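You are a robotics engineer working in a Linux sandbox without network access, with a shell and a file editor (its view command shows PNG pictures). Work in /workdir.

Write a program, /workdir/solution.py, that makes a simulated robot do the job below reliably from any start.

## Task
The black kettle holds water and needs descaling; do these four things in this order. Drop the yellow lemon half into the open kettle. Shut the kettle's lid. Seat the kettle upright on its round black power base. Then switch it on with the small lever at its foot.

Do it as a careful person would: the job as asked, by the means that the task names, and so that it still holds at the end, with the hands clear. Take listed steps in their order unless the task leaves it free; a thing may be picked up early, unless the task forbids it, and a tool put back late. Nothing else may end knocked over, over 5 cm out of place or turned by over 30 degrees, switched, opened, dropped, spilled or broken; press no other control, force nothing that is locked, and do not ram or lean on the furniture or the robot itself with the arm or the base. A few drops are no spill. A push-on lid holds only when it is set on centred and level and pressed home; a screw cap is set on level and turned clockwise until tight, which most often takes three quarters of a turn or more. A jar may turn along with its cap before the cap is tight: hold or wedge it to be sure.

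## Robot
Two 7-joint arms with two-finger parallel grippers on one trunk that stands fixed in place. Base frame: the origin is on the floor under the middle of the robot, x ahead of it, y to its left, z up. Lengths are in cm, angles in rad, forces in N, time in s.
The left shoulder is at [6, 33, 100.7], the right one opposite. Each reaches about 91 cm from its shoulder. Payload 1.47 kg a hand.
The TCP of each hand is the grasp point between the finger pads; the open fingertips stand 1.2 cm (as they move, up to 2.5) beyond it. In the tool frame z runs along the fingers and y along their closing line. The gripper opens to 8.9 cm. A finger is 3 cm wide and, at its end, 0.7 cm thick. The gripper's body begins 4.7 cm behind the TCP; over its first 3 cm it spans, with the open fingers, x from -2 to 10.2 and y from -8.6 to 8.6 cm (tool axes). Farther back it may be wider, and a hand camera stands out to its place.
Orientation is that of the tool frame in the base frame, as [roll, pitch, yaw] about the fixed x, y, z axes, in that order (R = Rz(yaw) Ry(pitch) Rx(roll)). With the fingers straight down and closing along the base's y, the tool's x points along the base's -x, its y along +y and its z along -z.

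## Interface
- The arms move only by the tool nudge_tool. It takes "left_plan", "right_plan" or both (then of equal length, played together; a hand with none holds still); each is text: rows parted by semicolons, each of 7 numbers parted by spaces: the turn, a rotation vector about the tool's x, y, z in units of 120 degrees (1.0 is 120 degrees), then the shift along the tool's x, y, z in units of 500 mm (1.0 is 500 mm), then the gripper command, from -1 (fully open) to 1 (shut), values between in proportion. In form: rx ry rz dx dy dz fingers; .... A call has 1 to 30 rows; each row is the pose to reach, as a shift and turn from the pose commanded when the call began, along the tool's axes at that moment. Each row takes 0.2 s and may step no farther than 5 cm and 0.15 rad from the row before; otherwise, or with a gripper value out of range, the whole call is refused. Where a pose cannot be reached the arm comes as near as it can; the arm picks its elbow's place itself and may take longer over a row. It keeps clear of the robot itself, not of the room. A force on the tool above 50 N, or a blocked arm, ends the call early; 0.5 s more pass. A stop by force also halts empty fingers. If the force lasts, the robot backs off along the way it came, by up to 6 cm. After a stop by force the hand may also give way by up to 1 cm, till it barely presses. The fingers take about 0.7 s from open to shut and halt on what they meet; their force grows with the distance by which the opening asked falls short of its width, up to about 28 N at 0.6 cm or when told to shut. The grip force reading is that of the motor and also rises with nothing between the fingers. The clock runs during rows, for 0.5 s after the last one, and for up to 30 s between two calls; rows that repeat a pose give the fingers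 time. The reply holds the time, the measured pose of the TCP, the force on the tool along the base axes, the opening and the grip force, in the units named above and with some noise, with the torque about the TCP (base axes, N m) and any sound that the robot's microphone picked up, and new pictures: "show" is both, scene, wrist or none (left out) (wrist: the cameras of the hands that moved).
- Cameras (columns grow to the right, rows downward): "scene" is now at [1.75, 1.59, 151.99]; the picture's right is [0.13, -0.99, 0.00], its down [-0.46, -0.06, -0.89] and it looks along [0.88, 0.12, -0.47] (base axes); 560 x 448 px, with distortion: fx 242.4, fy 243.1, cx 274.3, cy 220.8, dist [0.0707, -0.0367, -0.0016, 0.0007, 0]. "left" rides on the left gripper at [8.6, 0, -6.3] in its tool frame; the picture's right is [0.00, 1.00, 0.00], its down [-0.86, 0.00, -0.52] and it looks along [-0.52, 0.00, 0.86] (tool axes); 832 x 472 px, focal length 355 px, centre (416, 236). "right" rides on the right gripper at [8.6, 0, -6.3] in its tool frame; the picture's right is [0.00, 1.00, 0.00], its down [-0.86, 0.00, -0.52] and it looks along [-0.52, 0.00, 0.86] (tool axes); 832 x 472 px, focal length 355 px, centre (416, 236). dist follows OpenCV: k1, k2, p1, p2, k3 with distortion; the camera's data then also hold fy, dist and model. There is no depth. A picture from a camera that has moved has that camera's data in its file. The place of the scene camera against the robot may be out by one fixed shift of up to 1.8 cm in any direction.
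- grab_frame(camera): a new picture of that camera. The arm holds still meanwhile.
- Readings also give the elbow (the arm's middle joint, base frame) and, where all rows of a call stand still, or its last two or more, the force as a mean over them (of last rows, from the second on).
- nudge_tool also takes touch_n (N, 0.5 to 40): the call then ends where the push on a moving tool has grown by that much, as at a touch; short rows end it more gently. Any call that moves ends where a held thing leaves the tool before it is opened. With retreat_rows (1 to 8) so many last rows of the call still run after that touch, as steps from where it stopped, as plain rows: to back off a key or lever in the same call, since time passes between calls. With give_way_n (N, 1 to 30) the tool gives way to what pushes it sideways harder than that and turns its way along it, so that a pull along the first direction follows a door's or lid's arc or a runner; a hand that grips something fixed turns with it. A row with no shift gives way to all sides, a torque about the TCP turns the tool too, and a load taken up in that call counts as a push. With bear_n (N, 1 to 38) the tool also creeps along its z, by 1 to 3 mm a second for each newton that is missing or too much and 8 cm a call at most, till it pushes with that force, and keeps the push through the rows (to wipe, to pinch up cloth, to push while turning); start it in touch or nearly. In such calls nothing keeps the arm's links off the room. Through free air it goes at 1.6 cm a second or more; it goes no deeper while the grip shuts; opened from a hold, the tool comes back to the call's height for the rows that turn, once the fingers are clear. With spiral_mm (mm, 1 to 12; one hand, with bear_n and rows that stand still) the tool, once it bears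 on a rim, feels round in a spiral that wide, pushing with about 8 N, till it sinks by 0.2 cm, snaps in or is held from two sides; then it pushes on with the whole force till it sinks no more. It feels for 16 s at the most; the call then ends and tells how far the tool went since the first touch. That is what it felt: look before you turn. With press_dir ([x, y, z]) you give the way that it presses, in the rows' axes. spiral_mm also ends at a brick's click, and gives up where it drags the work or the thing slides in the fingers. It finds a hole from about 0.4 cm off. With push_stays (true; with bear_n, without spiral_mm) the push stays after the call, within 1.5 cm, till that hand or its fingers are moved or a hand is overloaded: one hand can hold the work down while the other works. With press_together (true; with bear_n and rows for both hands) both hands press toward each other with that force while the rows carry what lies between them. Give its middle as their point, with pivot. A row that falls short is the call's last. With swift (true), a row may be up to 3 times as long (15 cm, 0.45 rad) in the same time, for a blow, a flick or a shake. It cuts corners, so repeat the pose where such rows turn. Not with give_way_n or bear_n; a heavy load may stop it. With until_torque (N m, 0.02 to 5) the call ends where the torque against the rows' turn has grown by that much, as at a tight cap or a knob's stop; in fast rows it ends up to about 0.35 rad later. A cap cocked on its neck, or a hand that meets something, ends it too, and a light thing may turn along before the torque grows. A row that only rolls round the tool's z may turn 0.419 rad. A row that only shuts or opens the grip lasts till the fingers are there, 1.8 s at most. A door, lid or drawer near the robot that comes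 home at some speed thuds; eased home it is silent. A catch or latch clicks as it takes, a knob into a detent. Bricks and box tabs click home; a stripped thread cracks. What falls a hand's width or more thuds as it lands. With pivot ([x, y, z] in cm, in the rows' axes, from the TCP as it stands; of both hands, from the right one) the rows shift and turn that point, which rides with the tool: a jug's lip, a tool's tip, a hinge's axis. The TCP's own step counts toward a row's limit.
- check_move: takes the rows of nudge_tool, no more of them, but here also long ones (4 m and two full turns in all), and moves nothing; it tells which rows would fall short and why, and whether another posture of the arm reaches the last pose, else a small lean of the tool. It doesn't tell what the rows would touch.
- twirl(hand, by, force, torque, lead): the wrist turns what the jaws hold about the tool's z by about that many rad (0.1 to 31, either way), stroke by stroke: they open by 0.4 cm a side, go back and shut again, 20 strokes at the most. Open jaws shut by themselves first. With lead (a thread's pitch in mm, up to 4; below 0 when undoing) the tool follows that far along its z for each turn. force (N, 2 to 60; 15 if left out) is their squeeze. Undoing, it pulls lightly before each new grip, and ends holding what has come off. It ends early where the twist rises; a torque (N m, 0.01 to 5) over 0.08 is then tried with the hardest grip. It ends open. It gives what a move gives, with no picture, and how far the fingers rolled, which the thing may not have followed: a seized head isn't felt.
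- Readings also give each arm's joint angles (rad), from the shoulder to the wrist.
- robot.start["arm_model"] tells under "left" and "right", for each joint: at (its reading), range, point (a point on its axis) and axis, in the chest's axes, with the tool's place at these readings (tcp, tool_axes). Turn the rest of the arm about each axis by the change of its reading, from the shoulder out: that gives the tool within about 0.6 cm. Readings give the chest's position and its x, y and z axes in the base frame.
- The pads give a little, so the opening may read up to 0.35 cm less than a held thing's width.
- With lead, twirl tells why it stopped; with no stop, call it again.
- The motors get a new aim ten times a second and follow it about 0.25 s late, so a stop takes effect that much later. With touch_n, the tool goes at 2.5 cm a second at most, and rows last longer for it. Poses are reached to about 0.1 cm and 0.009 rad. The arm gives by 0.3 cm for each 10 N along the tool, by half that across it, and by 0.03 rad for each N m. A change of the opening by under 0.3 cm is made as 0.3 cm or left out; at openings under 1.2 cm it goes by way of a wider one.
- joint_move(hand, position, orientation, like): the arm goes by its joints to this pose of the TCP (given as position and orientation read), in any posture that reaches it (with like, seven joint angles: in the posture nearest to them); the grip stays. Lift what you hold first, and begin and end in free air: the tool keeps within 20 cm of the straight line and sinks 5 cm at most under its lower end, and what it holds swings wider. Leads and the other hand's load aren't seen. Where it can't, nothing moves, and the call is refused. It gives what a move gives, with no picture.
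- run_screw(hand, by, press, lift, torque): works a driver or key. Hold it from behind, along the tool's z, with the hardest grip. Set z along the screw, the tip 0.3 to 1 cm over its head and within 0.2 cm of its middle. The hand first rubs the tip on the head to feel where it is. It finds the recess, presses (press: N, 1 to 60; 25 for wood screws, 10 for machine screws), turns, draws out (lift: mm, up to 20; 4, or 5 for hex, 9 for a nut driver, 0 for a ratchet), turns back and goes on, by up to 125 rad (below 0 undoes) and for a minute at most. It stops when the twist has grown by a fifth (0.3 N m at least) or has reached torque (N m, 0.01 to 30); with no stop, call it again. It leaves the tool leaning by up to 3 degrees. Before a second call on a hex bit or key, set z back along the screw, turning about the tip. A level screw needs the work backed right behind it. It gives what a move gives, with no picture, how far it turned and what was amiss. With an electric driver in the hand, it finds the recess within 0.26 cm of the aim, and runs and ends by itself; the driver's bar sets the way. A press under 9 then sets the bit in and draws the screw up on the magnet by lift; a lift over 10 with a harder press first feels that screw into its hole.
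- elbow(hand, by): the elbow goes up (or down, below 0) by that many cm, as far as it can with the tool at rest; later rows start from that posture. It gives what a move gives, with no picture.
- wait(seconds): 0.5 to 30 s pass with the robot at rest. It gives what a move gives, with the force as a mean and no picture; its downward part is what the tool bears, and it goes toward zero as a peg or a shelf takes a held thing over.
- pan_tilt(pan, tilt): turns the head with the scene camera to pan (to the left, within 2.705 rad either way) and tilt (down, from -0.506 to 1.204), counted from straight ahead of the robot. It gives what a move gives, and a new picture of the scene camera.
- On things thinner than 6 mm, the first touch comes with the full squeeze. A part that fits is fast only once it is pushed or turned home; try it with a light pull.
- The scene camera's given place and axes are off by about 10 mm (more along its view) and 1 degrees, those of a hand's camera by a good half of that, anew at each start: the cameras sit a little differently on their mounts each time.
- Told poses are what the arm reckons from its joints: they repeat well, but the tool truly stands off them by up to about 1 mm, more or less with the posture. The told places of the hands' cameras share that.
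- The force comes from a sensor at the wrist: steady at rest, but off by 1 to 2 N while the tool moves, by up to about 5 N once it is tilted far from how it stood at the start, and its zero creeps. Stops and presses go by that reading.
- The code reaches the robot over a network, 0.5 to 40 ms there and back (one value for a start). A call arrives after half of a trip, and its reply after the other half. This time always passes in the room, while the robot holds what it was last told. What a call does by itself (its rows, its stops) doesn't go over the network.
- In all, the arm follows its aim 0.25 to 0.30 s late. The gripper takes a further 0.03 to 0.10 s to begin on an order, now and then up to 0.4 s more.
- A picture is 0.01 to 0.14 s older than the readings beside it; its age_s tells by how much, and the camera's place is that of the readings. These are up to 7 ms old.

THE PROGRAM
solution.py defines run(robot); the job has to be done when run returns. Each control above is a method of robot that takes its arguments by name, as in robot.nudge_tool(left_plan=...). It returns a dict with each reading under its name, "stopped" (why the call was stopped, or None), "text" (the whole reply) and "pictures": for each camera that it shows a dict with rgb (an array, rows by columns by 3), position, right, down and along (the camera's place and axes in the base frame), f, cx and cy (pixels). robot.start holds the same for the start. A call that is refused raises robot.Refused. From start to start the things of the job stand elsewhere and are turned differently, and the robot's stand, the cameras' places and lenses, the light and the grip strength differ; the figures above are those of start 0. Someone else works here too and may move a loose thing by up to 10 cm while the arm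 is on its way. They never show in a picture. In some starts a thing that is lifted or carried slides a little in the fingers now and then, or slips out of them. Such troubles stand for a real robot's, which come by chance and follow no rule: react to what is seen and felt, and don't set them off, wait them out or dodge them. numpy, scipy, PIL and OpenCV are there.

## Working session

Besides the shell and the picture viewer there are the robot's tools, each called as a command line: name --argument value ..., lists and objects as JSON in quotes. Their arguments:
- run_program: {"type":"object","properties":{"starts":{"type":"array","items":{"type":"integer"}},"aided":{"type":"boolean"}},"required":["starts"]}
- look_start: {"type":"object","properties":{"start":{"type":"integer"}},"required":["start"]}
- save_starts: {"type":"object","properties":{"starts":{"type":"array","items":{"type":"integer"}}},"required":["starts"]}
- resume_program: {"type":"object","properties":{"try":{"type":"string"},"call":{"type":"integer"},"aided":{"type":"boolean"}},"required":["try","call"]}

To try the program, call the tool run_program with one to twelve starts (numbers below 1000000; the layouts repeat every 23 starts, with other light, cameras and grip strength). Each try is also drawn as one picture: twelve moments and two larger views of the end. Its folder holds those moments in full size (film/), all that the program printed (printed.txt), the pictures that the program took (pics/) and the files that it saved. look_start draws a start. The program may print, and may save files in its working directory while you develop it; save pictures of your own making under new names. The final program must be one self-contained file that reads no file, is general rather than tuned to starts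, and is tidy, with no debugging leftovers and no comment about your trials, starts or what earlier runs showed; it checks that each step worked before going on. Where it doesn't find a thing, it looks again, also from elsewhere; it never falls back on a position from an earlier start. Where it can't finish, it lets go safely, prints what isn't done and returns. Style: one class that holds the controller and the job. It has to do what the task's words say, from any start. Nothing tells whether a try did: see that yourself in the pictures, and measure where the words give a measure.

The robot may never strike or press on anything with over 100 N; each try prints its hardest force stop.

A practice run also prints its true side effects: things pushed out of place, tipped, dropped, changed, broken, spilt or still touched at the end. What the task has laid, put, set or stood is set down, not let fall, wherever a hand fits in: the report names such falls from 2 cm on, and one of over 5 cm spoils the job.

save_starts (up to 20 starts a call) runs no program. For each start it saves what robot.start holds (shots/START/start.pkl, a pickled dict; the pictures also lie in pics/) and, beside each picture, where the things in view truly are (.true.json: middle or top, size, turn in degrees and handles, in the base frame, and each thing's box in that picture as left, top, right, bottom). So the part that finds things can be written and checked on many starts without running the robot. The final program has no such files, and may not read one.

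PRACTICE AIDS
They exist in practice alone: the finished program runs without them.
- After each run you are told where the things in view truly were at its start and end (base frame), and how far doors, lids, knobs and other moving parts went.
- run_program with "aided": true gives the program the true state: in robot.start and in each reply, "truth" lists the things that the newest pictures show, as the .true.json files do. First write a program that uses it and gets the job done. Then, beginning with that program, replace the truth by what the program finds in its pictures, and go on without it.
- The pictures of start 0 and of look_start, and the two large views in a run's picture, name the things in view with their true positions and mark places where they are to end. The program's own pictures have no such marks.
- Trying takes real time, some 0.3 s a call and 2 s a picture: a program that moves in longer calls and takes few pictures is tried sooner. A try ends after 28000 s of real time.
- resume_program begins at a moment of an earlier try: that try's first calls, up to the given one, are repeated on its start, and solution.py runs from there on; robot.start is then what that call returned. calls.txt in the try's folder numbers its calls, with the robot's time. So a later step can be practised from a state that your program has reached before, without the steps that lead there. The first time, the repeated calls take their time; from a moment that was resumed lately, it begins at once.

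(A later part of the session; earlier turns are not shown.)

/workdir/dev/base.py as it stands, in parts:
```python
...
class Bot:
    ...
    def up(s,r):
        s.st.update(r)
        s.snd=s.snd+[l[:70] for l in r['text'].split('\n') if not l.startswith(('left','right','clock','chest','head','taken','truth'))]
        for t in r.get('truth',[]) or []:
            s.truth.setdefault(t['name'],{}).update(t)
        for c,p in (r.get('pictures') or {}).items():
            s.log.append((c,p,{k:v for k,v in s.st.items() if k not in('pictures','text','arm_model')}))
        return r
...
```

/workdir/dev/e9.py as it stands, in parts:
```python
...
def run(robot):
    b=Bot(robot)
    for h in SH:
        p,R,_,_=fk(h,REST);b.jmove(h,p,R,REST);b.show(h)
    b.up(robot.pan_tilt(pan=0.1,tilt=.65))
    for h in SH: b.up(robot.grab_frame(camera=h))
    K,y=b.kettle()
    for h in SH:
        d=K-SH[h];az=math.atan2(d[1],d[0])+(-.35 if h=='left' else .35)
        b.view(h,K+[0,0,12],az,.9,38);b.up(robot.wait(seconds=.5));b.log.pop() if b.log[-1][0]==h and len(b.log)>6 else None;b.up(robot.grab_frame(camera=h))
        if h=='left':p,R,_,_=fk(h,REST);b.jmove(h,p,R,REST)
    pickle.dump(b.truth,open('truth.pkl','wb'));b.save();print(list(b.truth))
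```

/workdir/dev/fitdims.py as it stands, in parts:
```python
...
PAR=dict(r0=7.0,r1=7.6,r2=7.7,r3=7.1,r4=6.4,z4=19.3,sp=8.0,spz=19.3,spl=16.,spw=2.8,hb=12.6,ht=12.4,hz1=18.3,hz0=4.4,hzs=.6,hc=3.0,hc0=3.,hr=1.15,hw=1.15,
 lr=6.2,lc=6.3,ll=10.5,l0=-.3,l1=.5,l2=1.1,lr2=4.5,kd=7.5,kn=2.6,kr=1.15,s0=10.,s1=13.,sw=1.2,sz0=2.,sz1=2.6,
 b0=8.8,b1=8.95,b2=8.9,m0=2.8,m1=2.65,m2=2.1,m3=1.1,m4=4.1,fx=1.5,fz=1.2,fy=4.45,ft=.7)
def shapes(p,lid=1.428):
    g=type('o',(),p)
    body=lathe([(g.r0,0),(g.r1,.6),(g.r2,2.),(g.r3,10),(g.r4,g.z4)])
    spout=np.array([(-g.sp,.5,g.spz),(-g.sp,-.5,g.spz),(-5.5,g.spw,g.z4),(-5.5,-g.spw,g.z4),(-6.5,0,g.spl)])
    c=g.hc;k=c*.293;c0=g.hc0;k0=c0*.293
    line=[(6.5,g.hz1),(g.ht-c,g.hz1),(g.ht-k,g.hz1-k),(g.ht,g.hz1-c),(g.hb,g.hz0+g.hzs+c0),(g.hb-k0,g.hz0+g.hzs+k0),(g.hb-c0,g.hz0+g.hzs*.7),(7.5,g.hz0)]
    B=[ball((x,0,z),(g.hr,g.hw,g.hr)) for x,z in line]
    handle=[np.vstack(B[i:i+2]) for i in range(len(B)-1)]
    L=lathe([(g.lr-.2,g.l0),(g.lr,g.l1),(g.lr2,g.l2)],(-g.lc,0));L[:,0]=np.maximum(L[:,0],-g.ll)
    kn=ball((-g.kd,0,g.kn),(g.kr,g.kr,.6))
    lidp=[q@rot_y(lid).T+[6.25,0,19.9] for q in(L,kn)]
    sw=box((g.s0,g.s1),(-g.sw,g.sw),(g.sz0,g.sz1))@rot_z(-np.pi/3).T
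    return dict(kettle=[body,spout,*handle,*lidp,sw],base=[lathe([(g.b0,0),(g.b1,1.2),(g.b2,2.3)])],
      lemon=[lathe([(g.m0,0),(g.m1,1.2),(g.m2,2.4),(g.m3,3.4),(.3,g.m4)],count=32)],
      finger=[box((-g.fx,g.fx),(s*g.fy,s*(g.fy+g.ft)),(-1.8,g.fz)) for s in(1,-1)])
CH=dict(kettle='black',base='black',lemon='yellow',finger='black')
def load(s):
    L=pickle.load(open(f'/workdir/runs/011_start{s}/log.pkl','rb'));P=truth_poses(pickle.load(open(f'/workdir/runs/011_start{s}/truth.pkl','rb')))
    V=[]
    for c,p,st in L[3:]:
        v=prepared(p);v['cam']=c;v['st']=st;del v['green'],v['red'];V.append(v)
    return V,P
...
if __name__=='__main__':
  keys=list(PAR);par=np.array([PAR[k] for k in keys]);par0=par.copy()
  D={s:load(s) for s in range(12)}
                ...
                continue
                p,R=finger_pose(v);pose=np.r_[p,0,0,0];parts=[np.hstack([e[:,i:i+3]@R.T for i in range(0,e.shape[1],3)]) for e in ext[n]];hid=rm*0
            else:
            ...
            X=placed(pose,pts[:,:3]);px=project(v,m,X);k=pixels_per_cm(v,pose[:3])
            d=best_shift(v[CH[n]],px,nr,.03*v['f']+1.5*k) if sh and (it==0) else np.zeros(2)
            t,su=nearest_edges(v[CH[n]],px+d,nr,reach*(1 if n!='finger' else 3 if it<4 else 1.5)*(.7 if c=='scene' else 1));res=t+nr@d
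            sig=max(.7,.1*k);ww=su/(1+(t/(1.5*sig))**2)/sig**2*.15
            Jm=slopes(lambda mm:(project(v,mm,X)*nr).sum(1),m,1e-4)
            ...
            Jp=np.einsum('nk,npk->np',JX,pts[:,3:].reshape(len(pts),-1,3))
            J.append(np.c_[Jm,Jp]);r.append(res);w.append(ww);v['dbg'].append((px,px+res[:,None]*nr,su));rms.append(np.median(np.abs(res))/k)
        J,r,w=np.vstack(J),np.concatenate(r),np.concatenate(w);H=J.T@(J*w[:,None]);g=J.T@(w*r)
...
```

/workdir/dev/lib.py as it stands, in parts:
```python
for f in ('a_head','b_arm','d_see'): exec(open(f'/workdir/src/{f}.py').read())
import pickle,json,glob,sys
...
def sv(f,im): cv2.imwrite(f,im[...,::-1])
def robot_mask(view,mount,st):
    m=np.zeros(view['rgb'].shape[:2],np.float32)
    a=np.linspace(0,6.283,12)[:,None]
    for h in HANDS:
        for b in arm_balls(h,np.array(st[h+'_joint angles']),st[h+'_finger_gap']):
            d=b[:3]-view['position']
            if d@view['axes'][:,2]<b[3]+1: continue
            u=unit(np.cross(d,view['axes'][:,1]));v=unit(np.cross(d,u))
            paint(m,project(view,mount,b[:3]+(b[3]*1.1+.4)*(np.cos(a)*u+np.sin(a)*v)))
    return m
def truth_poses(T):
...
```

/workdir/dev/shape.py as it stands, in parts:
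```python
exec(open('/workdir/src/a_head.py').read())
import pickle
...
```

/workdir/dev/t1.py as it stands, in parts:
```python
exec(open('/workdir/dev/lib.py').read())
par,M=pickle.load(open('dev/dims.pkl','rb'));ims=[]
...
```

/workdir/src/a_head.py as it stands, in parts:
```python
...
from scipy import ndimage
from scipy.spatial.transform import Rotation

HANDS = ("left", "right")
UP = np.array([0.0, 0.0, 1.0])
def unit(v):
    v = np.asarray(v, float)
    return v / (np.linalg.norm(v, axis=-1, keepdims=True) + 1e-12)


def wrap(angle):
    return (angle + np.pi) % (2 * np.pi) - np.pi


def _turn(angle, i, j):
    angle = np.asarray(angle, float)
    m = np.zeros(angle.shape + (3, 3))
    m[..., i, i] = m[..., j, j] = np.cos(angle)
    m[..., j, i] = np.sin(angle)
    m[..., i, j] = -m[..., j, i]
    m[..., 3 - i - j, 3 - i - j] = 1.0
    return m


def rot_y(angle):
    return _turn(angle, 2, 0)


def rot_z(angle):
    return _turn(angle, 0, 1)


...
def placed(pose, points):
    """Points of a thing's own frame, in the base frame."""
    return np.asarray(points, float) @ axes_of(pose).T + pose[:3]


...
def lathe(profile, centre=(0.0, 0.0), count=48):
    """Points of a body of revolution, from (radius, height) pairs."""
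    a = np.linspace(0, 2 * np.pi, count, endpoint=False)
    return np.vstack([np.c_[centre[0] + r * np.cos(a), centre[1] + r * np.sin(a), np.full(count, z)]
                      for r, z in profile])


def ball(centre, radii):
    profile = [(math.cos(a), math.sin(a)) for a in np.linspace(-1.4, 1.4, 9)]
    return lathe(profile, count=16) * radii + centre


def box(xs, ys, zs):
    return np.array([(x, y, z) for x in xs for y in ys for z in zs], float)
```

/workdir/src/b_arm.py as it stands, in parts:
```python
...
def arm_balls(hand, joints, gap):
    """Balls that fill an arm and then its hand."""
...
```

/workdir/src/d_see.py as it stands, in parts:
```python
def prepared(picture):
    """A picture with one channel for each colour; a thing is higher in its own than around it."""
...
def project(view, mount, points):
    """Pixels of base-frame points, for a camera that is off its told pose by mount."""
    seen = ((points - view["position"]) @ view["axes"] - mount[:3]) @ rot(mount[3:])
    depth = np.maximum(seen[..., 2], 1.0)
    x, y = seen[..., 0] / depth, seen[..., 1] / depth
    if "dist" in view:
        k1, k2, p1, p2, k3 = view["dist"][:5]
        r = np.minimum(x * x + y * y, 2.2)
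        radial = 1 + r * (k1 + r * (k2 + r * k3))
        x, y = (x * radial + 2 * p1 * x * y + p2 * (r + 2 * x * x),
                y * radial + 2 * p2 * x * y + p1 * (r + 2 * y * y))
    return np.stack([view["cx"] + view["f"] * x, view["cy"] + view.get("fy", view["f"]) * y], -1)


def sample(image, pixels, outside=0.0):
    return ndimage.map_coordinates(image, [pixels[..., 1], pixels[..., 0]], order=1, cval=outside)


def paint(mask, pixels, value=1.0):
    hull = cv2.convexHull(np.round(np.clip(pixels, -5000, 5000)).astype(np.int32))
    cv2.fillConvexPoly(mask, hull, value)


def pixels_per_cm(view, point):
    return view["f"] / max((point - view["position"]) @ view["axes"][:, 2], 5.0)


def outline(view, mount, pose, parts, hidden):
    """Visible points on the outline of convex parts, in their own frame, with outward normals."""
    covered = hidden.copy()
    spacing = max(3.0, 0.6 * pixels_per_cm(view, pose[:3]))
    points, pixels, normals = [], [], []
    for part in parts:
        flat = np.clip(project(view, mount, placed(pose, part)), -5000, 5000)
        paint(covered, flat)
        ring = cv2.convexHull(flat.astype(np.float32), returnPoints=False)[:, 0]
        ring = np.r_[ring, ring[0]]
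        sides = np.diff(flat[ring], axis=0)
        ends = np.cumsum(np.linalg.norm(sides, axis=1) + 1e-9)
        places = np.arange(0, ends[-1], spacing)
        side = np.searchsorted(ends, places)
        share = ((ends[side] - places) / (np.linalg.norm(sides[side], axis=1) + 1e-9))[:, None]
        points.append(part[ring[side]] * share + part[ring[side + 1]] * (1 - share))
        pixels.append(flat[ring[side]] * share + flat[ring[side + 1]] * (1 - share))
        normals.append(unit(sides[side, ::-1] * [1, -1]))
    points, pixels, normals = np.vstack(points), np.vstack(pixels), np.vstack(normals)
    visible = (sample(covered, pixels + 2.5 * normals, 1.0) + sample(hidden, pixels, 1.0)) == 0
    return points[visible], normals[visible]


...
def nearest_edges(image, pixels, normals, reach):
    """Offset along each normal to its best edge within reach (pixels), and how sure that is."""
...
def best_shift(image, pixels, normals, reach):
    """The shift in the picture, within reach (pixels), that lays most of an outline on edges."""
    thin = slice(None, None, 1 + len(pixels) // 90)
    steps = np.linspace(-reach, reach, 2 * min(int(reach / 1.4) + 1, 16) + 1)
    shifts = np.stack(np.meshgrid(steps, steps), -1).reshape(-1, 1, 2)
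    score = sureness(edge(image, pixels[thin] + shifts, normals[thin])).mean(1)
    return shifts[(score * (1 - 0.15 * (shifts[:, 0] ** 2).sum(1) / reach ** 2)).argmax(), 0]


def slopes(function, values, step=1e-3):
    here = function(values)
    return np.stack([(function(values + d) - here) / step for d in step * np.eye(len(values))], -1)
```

View /workdir/pics/m.png

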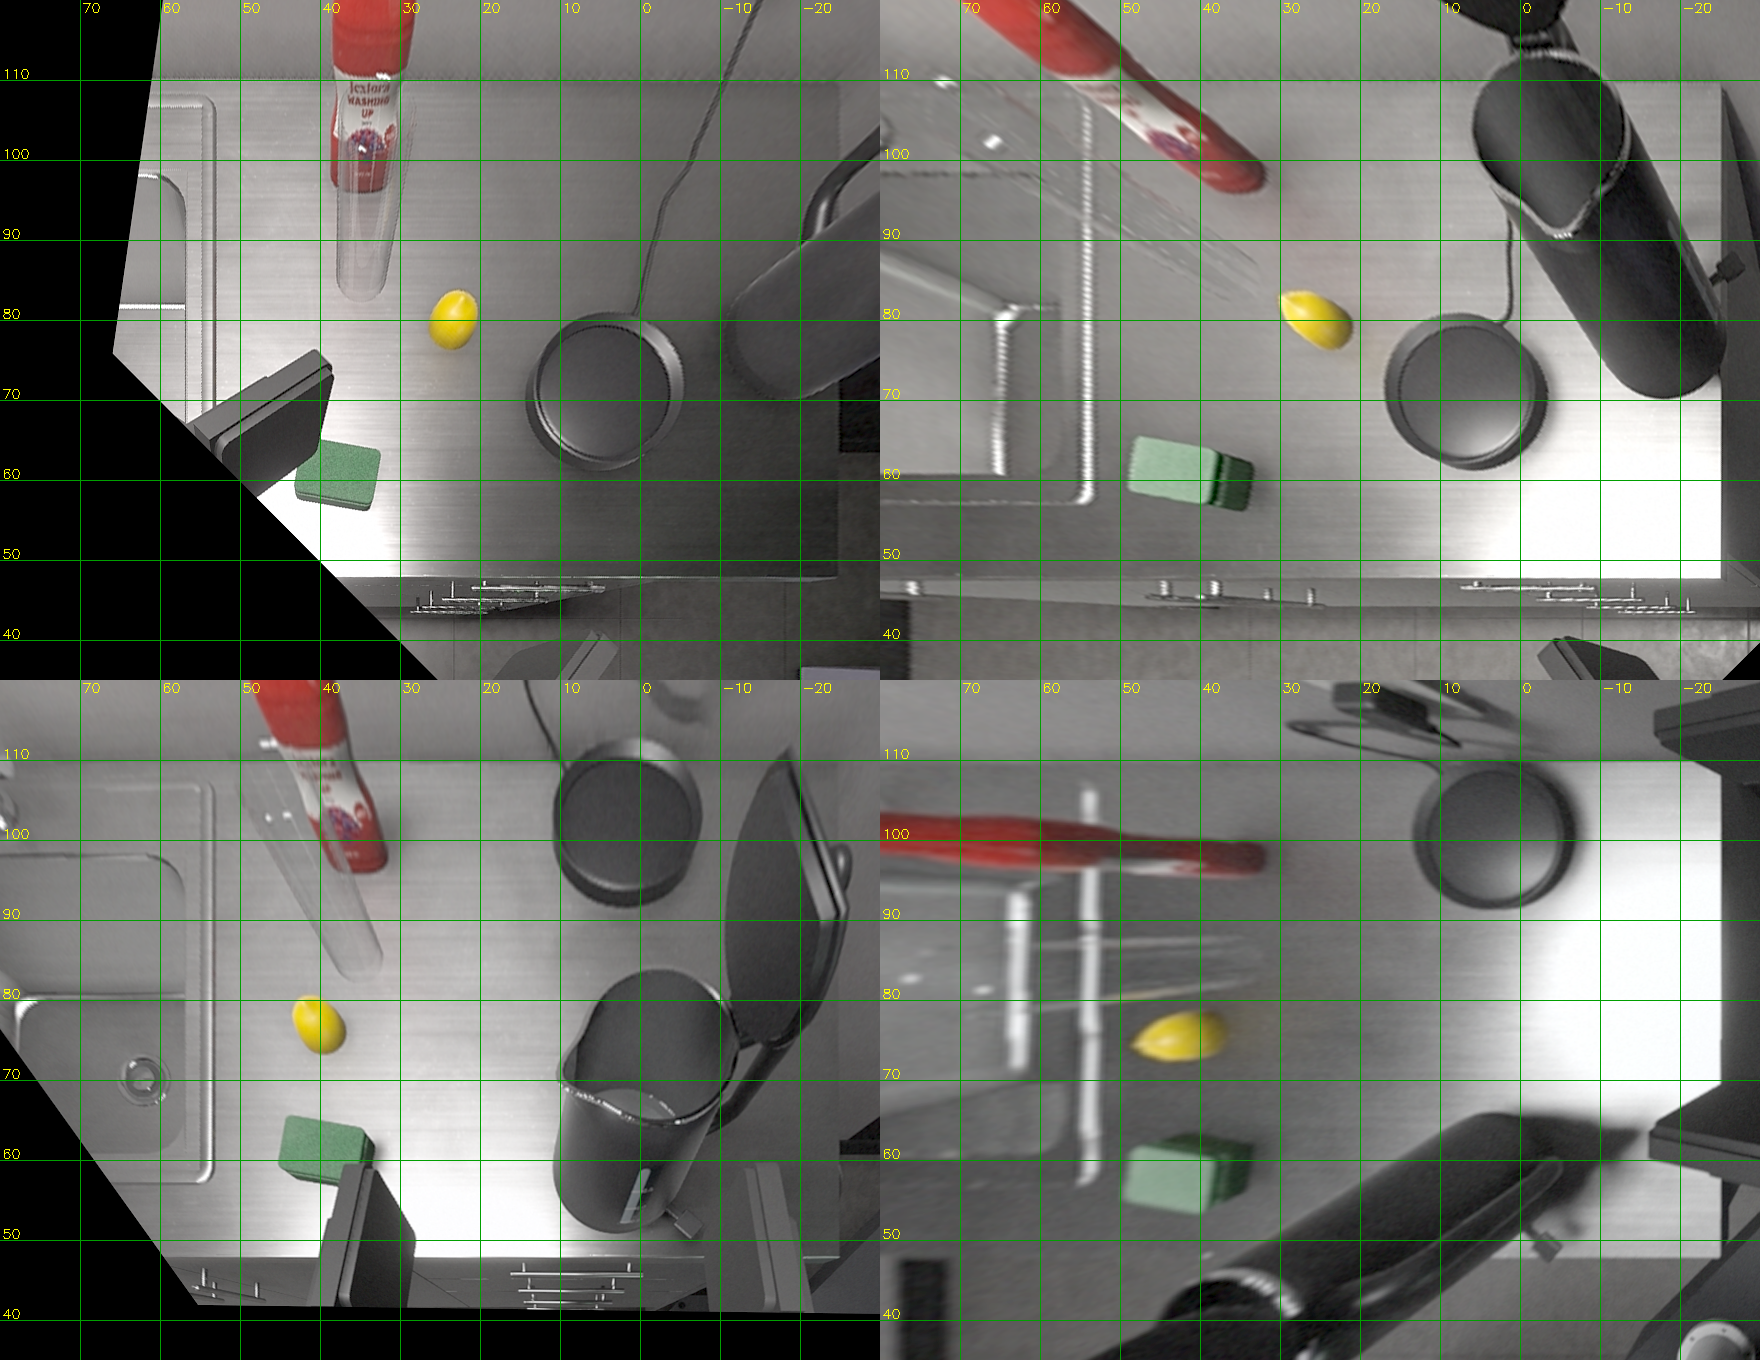

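```bash
cd /workdir && cat > src/c_things.py <<'EOF'
# The things, each as convex parts in its own frame.
COUNTER_TOP = 91.0
COUNTER_DEPTH = 62.0
SINK_BEGINS = 76.0
HINGE = np.array([6.25, 0.0, 19.9])
LID_OPEN = math.radians(82)
HANDLE_LINE = [(6.5, 17.9), (9.9, 17.9), (11.5, 17.25), (12.17, 15.65), (12.6, 6.9), (11.95, 5.3),
               (10.35, 4.35), (7.5, 3.6)]
LEVER_ANGLE = math.radians(-60)
LEVER = rot_z(LEVER_ANGLE) @ [11.3, 0.0, 2.6]
SEAT_HEIGHT = 1.65


def kettle_parts(lid_angle):
    joints = [ball((x, 0, z), 1.06) for x, z in HANDLE_LINE]
    lid = lathe([(5.6, -0.6), (5.8, 0.05), (4.05, 0.65)], centre=(-6.15, 0))
    lid[:, 0] = np.maximum(lid[:, 0], -10.0)
    knob = ball((-7.4, 0, 2.2), (1.2, 1.2, 0.6))
    return [lathe([(7.6, 0), (7.85, 0.6), (7.75, 2), (6.95, 10), (5.85, 19.3)]),
            np.vstack([box([-7.9], [-0.5, 0.5], [19.5]), box([-5.5], [-2.5, 2.5], [19.3]),
                       [-6.5, 0, 16.7]]),
            box([9.7, 12.55], [-1.23, 1.23], [2.1, 2.35]) @ rot_z(LEVER_ANGLE).T,
            *(np.vstack(pair) for pair in zip(joints, joints[1:])),
            *(part @ rot_y(lid_angle).T + HINGE for part in (lid, knob))]


KETTLE_PARTS = {"open": kettle_parts(LID_OPEN), "shut": kettle_parts(0.0)}
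PARTS = {"base": [lathe([(8.85, 0), (8.95, 1.2), (8.87, 2.3)])],
         "lemon": [lathe([(2.65, 0), (2.7, 1.2), (2.27, 2.4), (1.5, 3.4), (0.3, 4.35)], count=24)],
         "counter": [box([0, COUNTER_DEPTH], [0, 100], [0])]}
COLOUR = {"kettle": "black", "base": "black", "counter": "black", "lemon": "yellow",
          "sponge": "green", "bottle": "red"}
# Radius at the foot, radius at the top and height of each thing's bulk.
BULK = {"kettle": (7.8, 5.9, 19.3), "base": (8.9, 8.9, 2.3), "lemon": (2.8, 2.0, 3.4),
        "sponge": (4.2, 4.2, 3.2), "bottle": (2.8, 2.6, 18.0)}

# What to keep clear of, as upright cylinders (x, y, radius, bottom, top) in the owner's frame.
FITTINGS = {"sponge": (11.8, 63, 6, 0, 3.5), "glass": (37, 60, 4, 0, 15.5),
            "bottle": (50, 60, 5, 0, 26), "plug": (61, 20, 5, 5, 22), "tap": (47, 100, 14, 0, 38)}
KETTLE_POSTS = [(0, 0, 7.8, 0, 5), (0, 0, 7.3, 0, 11), (0, 0, 6.7, 0, 15), (0, 0, 6.1, 0, 19.6),
                (-6.3, 0, 1.7, 17, 19.6), (7.8, 0, 1.2, 2.5, 19), (10, 0, 1.2, 3, 19),
                (12.4, 0, 1.2, 4.5, 18)]
LID_POSTS = {"shut": [(0, 0, 5.8, 19, 20.6), (-1.2, 0, 1.3, 19, 22.8)],
             "open": [(5.2, y, 1.0, 19.6, 29.8) for y in np.linspace(-5, 5, 8)]
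             + [(7.0, 0, 1.1, 26.2, 28.8)]}
MAST = (-3, 0, 13, 0, 160)


EOF
cat > src/e_job_see.py <<'EOF'
    # ---------------------------------------------------------------- seeing

    def snap(self, camera):
        """A new picture, with a mask of where the robot itself is in it."""
        view = prepared(self.call("grab_frame", camera=camera)["pictures"][camera])
        view["mount"] = 6 * CAMERAS.index(camera) + np.arange(6)
        view["robot"] = np.zeros(view["black"].shape, np.float32)
        circle = lathe([(1.0, 0.0)], count=12)[:, :2]
        for hand in HANDS:
            for *centre, radius in arm_balls(hand, self.joints(hand), self.gap[hand]):
                ray = np.array(centre) - view["position"]
                if ray @ view["axes"][:, 2] > radius + 1:
                    side = unit(np.cross(ray, view["axes"][:, 1]))
                    rim = centre + (1.1 * radius + 0.4) * circle @ [side, unit(np.cross(ray, side))]
                    paint(view["robot"], self.pixels(view, rim))
        return view

    def pixels(self, view, points):
        return project(view, self.mounts[view["mount"]], points)

    def parts(self, name):
        return KETTLE_PARTS[self.lid] if name == "kettle" else PARTS[name]

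    def hidden(self, view, name):
        """Where the robot or another black thing hides a thing or blends with it."""
        mask = view["robot"].copy()
        for other in ("kettle", "base"):
            if other != name and other in self.poses and (other, name) != ("base", "lemon"):
                for part in self.parts(other):
                    paint(mask, self.pixels(view, placed(self.poses[other], part)))
        return mask

    def sweep(self, name, views):
        """The places on the counter where a thing's bulk stands out most from what is round it."""
        foot, head, height = BULK[name]
        places = np.stack(np.meshgrid(np.arange(25, 115, 1.25), np.arange(-55, 75, 1.25),
                                      [COUNTER_TOP]), -1)
        near = np.linspace(-1.3, 1.3, 7)
        up = np.linspace(0.1, 0.9, 1 + int(height / 4))
        angles = np.r_[near, near + np.pi, 0 * up + np.pi / 2, 0 * up - np.pi / 2]
        shares = np.r_[0 * near, 0 * near + 1, up, up]
        score = 0
        for view in views:
            toward = view["position"] - places
            around = np.arctan2(toward[..., 1], toward[..., 0]) + angles
            outward = np.stack([np.cos(around), np.sin(around), 0 * around], -1)
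            rim = (places + outward * (foot + (head - foot) * shares)[:, None]
                   + (height * shares)[:, None] * UP)
            inner, outer = (self.pixels(view, rim + outward * way) for way in (-1.3, 1.5))
            image, hidden = view[COLOUR[name]], self.hidden(view, name)
            clear = sample(hidden, inner, 1.0) + sample(hidden, outer, 1.0) == 0
            contrast = np.tanh((sample(image, inner) - sample(image, outer)) / 0.3)
            score = score + (clear * contrast).sum(-1) / (clear.sum(-1) + 0.3 * len(angles))
        peaks = (score == ndimage.maximum_filter(score, 7)) & (score > 0.45)
        return [np.r_[place, 0, 0, 0] for place in places[peaks, 0][np.argsort(-score[peaks])[:3]]]

    def headings(self, pose, views):
        """The two turns of a kettle at this place that suit the pictures best."""
        yaws = np.linspace(-np.pi, np.pi, 24, endpoint=False)
        score = np.zeros(len(yaws))
        for view in views:
            hidden = self.hidden(view, "kettle")
            for k, yaw in enumerate(yaws):
                turned = np.r_[pose[:3], yaw, 0, 0]
                points, normals = outline(view, self.mounts[view["mount"]], turned,
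                                          self.parts("kettle"), hidden)
                if len(points) > 10:
                    reach = 2.2 * pixels_per_cm(view, pose[:3])
                    pixels = self.pixels(view, placed(turned, points))
                    score[k] += best_shift(view["black"], pixels, normals, reach)[1]
        score *= (score >= np.roll(score, 1)) & (score >= np.roll(score, -1))
        return [np.r_[pose[:3], yaw, 0, 0] for yaw in yaws[np.argsort(-score)[:2]]]

    def fit(self, name, views, pose, play):
        """Draws a thing's outline onto the edges of all views, and the cameras' mounts with it."""
        start = np.r_[self.mounts, pose]
        guess = start.copy()
        prior = block_diag(self.mount_trust, np.diag(np.asarray(play, float) ** -2))
        masks = [self.hidden(view, name) for view in views]
        for search, reach in ((3.0, 4), (1.2, 4), (0, 5), (0, 4), (0, 3), (0, 2)):
            trust, pull, votes = prior.copy(), prior @ (start - guess), []
            for view, hidden in zip(views, masks):
                own = np.r_[view["mount"], -6:0]
                points, normals = outline(view, guess[own[:6]], guess[-6:], self.parts(name), hidden)
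                if len(points) < 8:
                    continue

                def shown(values):
                    return project(view, values[:6], placed(values[6:], points))

                image, pixels = view[COLOUR[name]], shown(guess[own])
                scale = pixels_per_cm(view, placed(guess[-6:], points.mean(0)))
                shift = best_shift(image, pixels, normals, search * scale)[0] if search else np.zeros(2)
                offsets, sure = nearest_edges(image, pixels + shift, normals, reach)
                noise = max(0.7, 0.1 * scale)
                sure = sure / (1 + (offsets / (2 * noise)) ** 4)
                votes.append(sure)
                weights = 0.2 * sure * sure.mean() ** 2 / noise ** 2
                slope = (slopes(shown, guess[own]) * normals[..., None]).sum(1)
                trust[np.ix_(own, own)] += slope.T @ (slope * weights[:, None])
                pull[own] += slope.T @ (weights * (offsets + normals @ shift))
            guess += np.linalg.solve(trust, pull)
        supports = sorted((sure.sum() / (len(sure) + 4) for sure in votes), reverse=True) + [0, 0]
        return {"pose": guess[-6:], "mounts": guess[:-6], "support": np.mean(supports[:2]),
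                "trust": np.linalg.inv(np.linalg.inv(trust)[:-6, :-6])}

    def guesses(self, name, views):
        """Poses to begin a fit from, when a thing is not where it was last seen."""
        if name == "counter":
            marks = [self.sweep(mark, views) for mark in ("sponge", "bottle")]
            if not all(marks):
                return []
            own = np.array([FITTINGS[mark][:2] + (0,) for mark in ("sponge", "bottle")])
            yaw = bearing(marks[1][0] - marks[0][0]) - bearing(own[1] - own[0])
            corner = (marks[0][0] + marks[1][0])[:3] / 2 - rot_z(yaw) @ own.mean(0)
            return [np.r_[corner, yaw, 0, 0]]
        places = self.sweep(name, views)
        if name == "kettle":
            return [pose for place in places[:2] for pose in self.headings(place, views)]
        return places

    def find(self, name, views):
        """Updates a thing's pose from the views; tells whether they show it."""
        fits = []
        if name in self.poses:
            free = name == "kettle" and self.lifted
            fits.append(self.fit(name, views, self.poses[name], ADRIFT if free else STANDING))
        if not fits or fits[0]["support"] < 0.7:
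            fits += [self.fit(name, views, pose, STANDING) for pose in self.guesses(name, views)]
        best = max(fits, key=lambda fit: fit["support"], default={"support": 0})
        self.support = best["support"]
        if best["support"] < 0.45:
            return False
        self.poses[name], self.mounts = best["pose"], best["mounts"]
        self.mount_trust = 0.9 * best["trust"] + 0.1 * MOUNT_TRUST
        return True

    def lid_standing(self, views):
        """How well the views show the outline of an open lid above the kettle, from 0 to 1."""
        pose, votes = self.poses["kettle"], [np.zeros(5)]
        for view in views:
            points, normals = outline(view, self.mounts[view["mount"]], pose, KETTLE_PARTS["open"],
                                      view["robot"])
            high = points[:, 2] > 23.5
            pixels = self.pixels(view, placed(pose, points[high]))
            votes.append(nearest_edges(view["black"], pixels, normals[high], 2)[1])
        return np.concatenate(votes).mean()

EOF
python3 - <<'EOF'
import re
p='/workdir/src/d_see.py';s=open(p).read()
s=s.replace('''    return shifts[(score * (1 - 0.15 * (shifts[:, 0] ** 2).sum(1) / reach ** 2)).argmax(), 0]''','''    score *= 1 - 0.15 * (shifts[:, 0] ** 2).sum(1) / reach ** 2
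    return shifts[score.argmax(), 0], score.max()''')
s='''# The cameras sit a little off their told poses; these offsets are estimated along with the things.
CAMERAS = ("scene", "left", "right")
MOUNT_TRUST = np.diag(np.r_[[0.9, 0.9, 1.2] + [0.01] * 3, ([0.35, 0.35, 0.6] + [0.007] * 3) * 2] ** -2)
# How far a pose may stray from its guess in a fit.
STANDING = (4, 4, 0.03, 0.3, 0.001, 0.001)
ADRIFT = (4, 4, 2, 0.3, 0.1, 0.1)


'''+s
open(p,'w').write(s)
p='/workdir/src/a_head.py';s=open(p).read()
s=s.replace('from scipy.spatial','from scipy.linalg import block_diag\nfrom scipy.spatial')
s=s.replace('def _turn(','def bearing(v):\n    return np.arctan2(v[..., 1], v[..., 0])\n\n\ndef _turn(')
open(p,'w').write(s)
EOF
sed -i "s/('a_head','b_arm','d_see')/('a_head','b_arm','c_things','d_see')/" dev/lib.py
cat > dev/t_see.py <<'EOF'
exec(open('/workdir/dev/lib.py').read())
exec('class See:\n'+open('/workdir/src/e_job_see.py').read())
class T(See):
    def __init__(s): s.mounts=np.zeros(18);s.mount_trust=MOUNT_TRUST.copy();s.poses={};s.lid='open';s.lifted=False
    def call(s,c,camera): return {'pictures':{camera:s.pic}}
    def joints(s,h): return np.array(s.st[h+'_joint angles'])
    def v(s,e): c,s.pic,s.st=e;s.gap={h:s.st[h+'_finger_gap'] for h in HANDS};return s.snap(c)
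for s in map(int,sys.argv[1:]):
    L=pickle.load(open(f'/workdir/runs/011_start{s}/log.pkl','rb'));P=truth_poses(pickle.load(open(f'/workdir/runs/011_start{s}/truth.pkl','rb')))
    t=T();V=[t.v(e) for e in L[3:]]
    for vs,names in(((0,1,2),('kettle','base','lemon','counter')),((0,1,2),('kettle','base','lemon')),((0,3,2),('kettle','base','lemon')),((0,1,4),('kettle','base','lemon'))):
        t0=time.time();o=f'{s:2d} '
        for n in names:
            ok=t.find(n,[V[i] for i in vs]);o+=f'{n} {t.support:.2f} '
            if ok and n in P: d=t.poses[n]-P[n];o+=f'({d[0]:5.2f} {d[1]:5.2f}'+(f' {np.degrees(wrap(d[3])):4.1f}' if n=='kettle' else '')+') '
            elif ok: o+=str(t.poses[n][[0,1,3]]*[1,1,57.3])
            else: o+='MISSED '
        print(o,'lid %.2f'%t.lid_standing([V[i] for i in vs]),'%.1fs'%(time.time()-t0),flush=True)
EOF
export OMP_NUM_THREADS=1 OPENBLAS_NUM_THREADS=1; python3 dev/t_see.py 0 1 2 3 4 5 > /tmp/a.txt 2>&1 & python3 dev/t_see.py 6 7 8 9 10 11 > /tmp/b.txt 2>&1; wait; cat /tmp/a.txt /tmp/b.txt
```

```text
 0 kettle 0.86 ( 0.24 -0.44  0.0) base 0.78 ( 0.45 -0.04) lemon 0.82 ( 0.27 -0.01) counter 0.55 [ 48.18 -20.58   0.28] lid 0.85 3.0s
 0 kettle 0.89 ( 0.23 -0.38  0.1) base 0.79 ( 0.32 -0.16) lemon 0.82 ( 0.08 -0.11)  lid 0.85 0.3s
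 0 kettle 0.88 ( 0.14 -0.47 -0.4) base 0.79 ( 0.29 -0.38) lemon 0.78 ( 0.29 -0.15)  lid 0.86 0.3s
 0 kettle 0.85 ( 0.00 -0.41 -0.3) base 0.82 ( 0.26 -0.24) lemon 0.81 ( 0.25 -0.14)  lid 0.83 0.4s
 1 kettle 0.84 ( 0.23  0.38  0.7) base 0.82 ( 0.39  0.18) lemon 0.75 ( 0.07  0.47) counter 0.52 [ 22.9    5.1  -44.84] lid 0.49 4.7s
 1 kettle 0.84 (-0.12  0.32  0.4) base 0.82 ( 0.26  0.18) lemon 0.75 (-0.06  0.46)  lid 0.88 0.4s
 1 kettle 0.83 (-0.15  0.33  0.3) base 0.82 ( 0.20  0.16) lemon 0.76 (-0.11  0.46)  lid 0.78 0.4s
 1 kettle 0.84 (-0.03  0.42  0.2) base 0.86 ( 0.26  0.32) lemon 0.75 ( 0.07  0.58)  lid 0.83 0.4s
 2 kettle 0.74 (-0.39  0.19  0.7) base 0.81 (-0.32  0.40) lemon 0.76 (-0.17  0.60) counter 0.54 [ 47.38 -20.2    0.17] lid 0.81 5.2s
 2 kettle 0.81 (-0.57  0.18  0.4) base 0.80 (-0.43  0.17) lemon 0.77 (-0.41  0.36)  lid 0.87 0.4s
 2 kettle 0.81 (-0.51  0.40  0.4) base 0.79 (-0.40  0.31) lemon 0.75 (-0.35  0.50)  lid 0.82 0.4s
 2 kettle 0.81 (-0.05  0.14  0.3) base 0.80 (-0.00  0.06) lemon 0.75 ( 0.14  0.28)  lid 0.84 0.4s
 3 kettle 0.77 ( 0.17  0.33 -0.6) base 0.84 ( 0.50  0.59) lemon 0.78 ( 0.21  0.55) counter 0.59 [ 48.34 -25.03   0.41] lid 0.82 4.4s
 3 kettle 0.83 ( 0.22  0.21  0.4) base 0.83 ( 0.27  0.45) lemon 0.77 ( 0.06  0.45)  lid 0.89 0.4s
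 3 kettle 0.83 ( 0.30  0.20  0.2) base 0.85 ( 0.27  0.27) lemon 0.77 ( 0.15  0.29)  lid 0.86 0.4s
 3 kettle 0.84 ( 0.33  0.25  0.1) base 0.81 ( 0.41  0.32) lemon 0.76 ( 0.32  0.34)  lid 0.80 0.4s
 4 kettle 0.87 ( 0.62  0.09 -0.1) base 0.80 ( 0.49  0.05) lemon 0.75 ( 0.36  0.15) counter 0.63 [ 48.41 -25.07  -0.03] lid 0.85 3.7s
 4 kettle 0.87 ( 0.49 -0.03 -0.1) base 0.84 ( 0.51  0.00) lemon 0.73 ( 0.55  0.04)  lid 0.91 0.4s
 4 kettle 0.87 ( 0.48  0.09 -0.4) base 0.80 ( 0.54 -0.04) lemon 0.72 ( 0.62  0.19)  lid 0.84 0.4s
 4 kettle 0.87 ( 0.30 -0.06 -0.3) base 0.83 ( 0.57 -0.08) lemon 0.74 ( 0.45 -0.08)  lid 0.89 0.4s
 5 kettle 0.81 ( 0.14  0.10  0.3) base 0.77 (-0.37  0.56) lemon 0.78 (-0.93  0.38) counter 0.58 [ 47.84 -25.04   0.21] lid 0.70 4.1s
 5 kettle 0.82 ( 0.07  0.06  0.5) base 0.76 (-0.11  0.28) lemon 0.79 (-0.40  0.26)  lid 0.73 0.3s
 5 kettle 0.81 ( 0.22  0.57 -0.3) base 0.81 ( 0.21  0.48) lemon 0.79 ( 0.05  0.59)  lid 0.69 0.4s
 5 kettle 0.82 ( 0.28  0.39  0.1) base 0.73 ( 0.03  0.28) lemon 0.80 ( 0.06  0.30)  lid 0.63 0.4s
 6 kettle 0.78 (-0.29  0.48  0.3) base 0.84 (-0.00  0.40) lemon 0.77 ( 0.04  0.40) counter 0.25 MISSED  lid 0.73 5.1s
 6 kettle 0.80 (-0.18  0.44 -0.2) base 0.84 (-0.07  0.30) lemon 0.76 (-0.01  0.42)  lid 0.78 0.4s
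 6 kettle 0.81 (-0.13  0.34 -0.3) base 0.82 (-0.01  0.23) lemon 0.40 MISSED  lid 0.86 0.7s
 6 kettle 0.80 ( 0.04  0.49 -0.1) base 0.84 (-0.05  0.51) lemon 0.77 (-0.03  0.45)  lid 0.66 0.4s
 7 kettle 0.84 (-0.07  0.22  0.6) base 0.88 ( 0.14  0.19) lemon 0.82 (-0.04  0.20) counter 0.61 [ 48.26 -25.02   0.23] lid 0.73 4.7s
 7 kettle 0.86 ( 0.38  0.23  0.2) base 0.88 ( 0.33  0.25) lemon 0.83 ( 0.08  0.34)  lid 0.91 0.3s
 7 kettle 0.86 ( 0.30  0.32 -0.2) base 0.88 ( 0.25  0.12) lemon 0.78 ( 0.17  0.40)  lid 0.86 0.4s
 7 kettle 0.84 ( 0.05  0.10  0.3) base 0.81 (-0.04  0.02) lemon 0.82 (-0.12  0.08)  lid 0.89 0.4s
 8 kettle 0.85 ( 0.18  0.29 -0.2) base 0.81 ( 0.22  0.33) lemon 0.73 ( 0.31  0.00) counter 0.61 [ 48.31 -29.97   0.04] lid 0.72 4.3s
 8 kettle 0.86 ( 0.27  0.05 -0.1) base 0.80 ( 0.31  0.12) lemon 0.78 ( 0.22  0.15)  lid 0.88 0.2s
 8 kettle 0.86 ( 0.26  0.20 -0.1) base 0.81 ( 0.22  0.14) lemon 0.38 MISSED  lid 0.84 0.6s
 8 kettle 0.86 ( 0.21  0.04 -0.2) base 0.81 ( 0.06  0.02) lemon 0.80 ( 0.28  0.13)  lid 0.85 0.4s
 9 kettle 0.84 ( 0.42  0.41 -0.2) base 0.80 ( 0.67  0.31) lemon 0.75 ( 0.58  0.53) counter 0.54 [ 53.35 -29.83   0.17] lid 0.80 4.3s
 9 kettle 0.87 ( 0.31  0.25 -0.2) base 0.80 ( 0.42  0.35) lemon 0.77 ( 0.38  0.58)  lid 0.79 0.4s
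 9 kettle 0.86 ( 0.38  0.37 -0.2) base 0.82 ( 0.49  0.44) lemon 0.77 ( 0.44  0.61)  lid 0.79 0.4s
 9 kettle 0.84 ( 0.37  0.01 -0.2) base 0.82 ( 0.47  0.08) lemon 0.69 ( 0.41  0.21)  lid 0.68 0.7s
10 kettle 0.81 (-0.43 -1.02  0.0) base 0.82 (-0.25 -0.89) lemon 0.62 ( 0.17  0.89) counter 0.22 MISSED  lid 0.61 5.4s
10 kettle 0.82 ( 0.07  0.13 -0.1) base 0.82 ( 0.07 -0.16) lemon 0.73 ( 0.04  0.02)  lid 0.78 0.4s
10 kettle 0.85 (-0.03  0.10  0.3) base 0.82 (-0.02  0.04) lemon 0.71 (-0.19  0.08)  lid 0.78 0.4s
10 kettle 0.85 ( 0.04 -0.14 -0.1) base 0.85 ( 0.06 -0.06) lemon 0.81 (-0.04 -0.02)  lid 0.81 0.4s
11 kettle 0.70 ( 0.44  0.30  2.8) base 0.78 ( 0.14 -0.06) lemon 0.69 (-0.14  0.16) counter 0.52 [ 53.43 -25.3    0.21] lid 0.70 5.0s
11 kettle 0.79 ( 0.11  0.14  0.7) base 0.77 ( 0.30  0.03) lemon 0.67 (-0.03  0.16)  lid 0.85 0.7s
11 kettle 0.81 ( 0.00  0.13  0.4) base 0.80 ( 0.10  0.11) lemon 0.38 MISSED  lid 0.75 0.7s
11 kettle 0.83 (-0.12  0.15  0.4) base 0.76 (-0.01  0.05) lemon 0.69 (-0.25  0.26)  lid 0.84 0.7s
```

```bash
cd /workdir && python3 - <<'EOF'
p='/workdir/src/d_see.py';s=open(p).read()
s=s.replace("spacing = max(3.0, 0.6 * pixels_per_cm(view, pose[:3]))","spacing = np.clip(0.6 * pixels_per_cm(view, pose[:3]), 3.0, 5.0)")
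open(p,'w').write(s)
p='/workdir/dev/fitdims.py';s=open(p).read()
s=s.replace("                continue\n                p,R=finger","                if c=='scene' or it<2: continue\n                p,R=finger")
s=s.replace("(-1.8,g.fz))","(-.4,g.fz))").replace("hid=rm*0","hid=rm*0;[paint(hid,project(v,m,p+box((-1.8,1.8),(sg*4.2,sg*6),(-3,-.2))@R.T)) for sg in(1,-1)]")
s=s.replace("d=best_shift(v[CH[n]],px,nr,.03*v['f']+1.5*k) if sh and (it==0) else np.zeros(2)","d=best_shift(v[CH[n]],px,nr,.03*v['f']+1.5*k)[0] if sh and (it==0) else best_shift(v[CH[n]],px,nr,20)[0] if n=='finger' and it<6 else np.zeros(2)")
s=s.replace("reach*(1 if n!='finger' else 3 if it<4 else 1.5)","reach*1").replace("sig=max(.7,.1*k)","sig=max(.7,min(.1*k,1.5))")
s=s.replace("rms.append(np.median(np.abs(res))/k)","rms.append(np.median(np.abs(res))/k);it==11 and n=='finger' and fr.append(np.median(np.abs(res)))").replace("  keys=list(PAR)","  fr=[];keys=list(PAR)")
s+='''
  print('finger px',np.percentile(fr,[50,75,90,100]))
  ims=[]
  for s,i in((1,3),(2,3),(3,4),(6,4),(7,4),(9,2)):
    v=D[s][0][i];im=cv2.resize((255*(v['rgb']/255.)**.6).astype('uint8'),None,fx=2,fy=2)
    for a,b,su in v['dbg'][-1:]:
        for p,q,u in zip(a,b,su): cv2.circle(im,tuple(int(x) for x in (p+.5)*2),1,(0,255,0),-1)
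    ims.append(im[580:,330:1330])
  sv('/workdir/pics/m.png',np.vstack([np.hstack(ims[i:i+2]) for i in(0,2,4)]))
'''
open(p,'w').write(s)
EOF
python3 dev/fitdims.py | grep -v '^ \[\|^\[\[' | tail -5
```

```text
{'r0': 7.6, 'r1': 7.85, 'r2': 7.76, 'r3': 6.95, 'r4': 5.86, 'z4': 19.26, 'sp': 7.91, 'spz': 19.51, 'spl': 16.78, 'spw': 2.57, 'hb': 12.61, 'ht': 12.17, 'hz1': 17.93, 'hz0': 3.6, 'hzs': 1.07, 'hc': 2.31, 'hc0': 2.26, 'hr': 1.07, 'hw': 1.06, 'lr': 5.79, 'lc': 6.15, 'll': 10.01, 'l0': -0.59, 'l1': 0.05, 'l2': 0.5, 'lr2': 4.33, 'kd': 7.4, 'kn': 2.17, 'kr': 1.22, 's0': 9.7, 's1': 12.53, 'sw': 1.22, 'sz0': 2.09, 'sz1': 2.37, 'b0': 8.84, 'b1': 8.94, 'b2': 8.89, 'm0': 2.63, 'm1': 2.69, 'm2': 2.26, 'm3': 1.46, 'm4': 4.37, 'fx': 1.46, 'fz': 1.16, 'fy': 4.43, 'ft': 0.74}
scene mean [-0.13 -0.47 -0.34  0.11 -0.01 -0.02] std [0.72 0.5  1.01 0.45 0.51 0.36]
left mean [ 0.23 -0.18 -0.08 -0.07  0.13 -0.06] std [0.2  0.3  0.6  0.38 0.27 0.35]
right mean [-0.24 -0.01 -0.16  0.09  0.19  0.06] std [0.22 0.2  0.55 0.35 0.33 0.35]
finger px [0.58 0.71 0.89 1.67]
```

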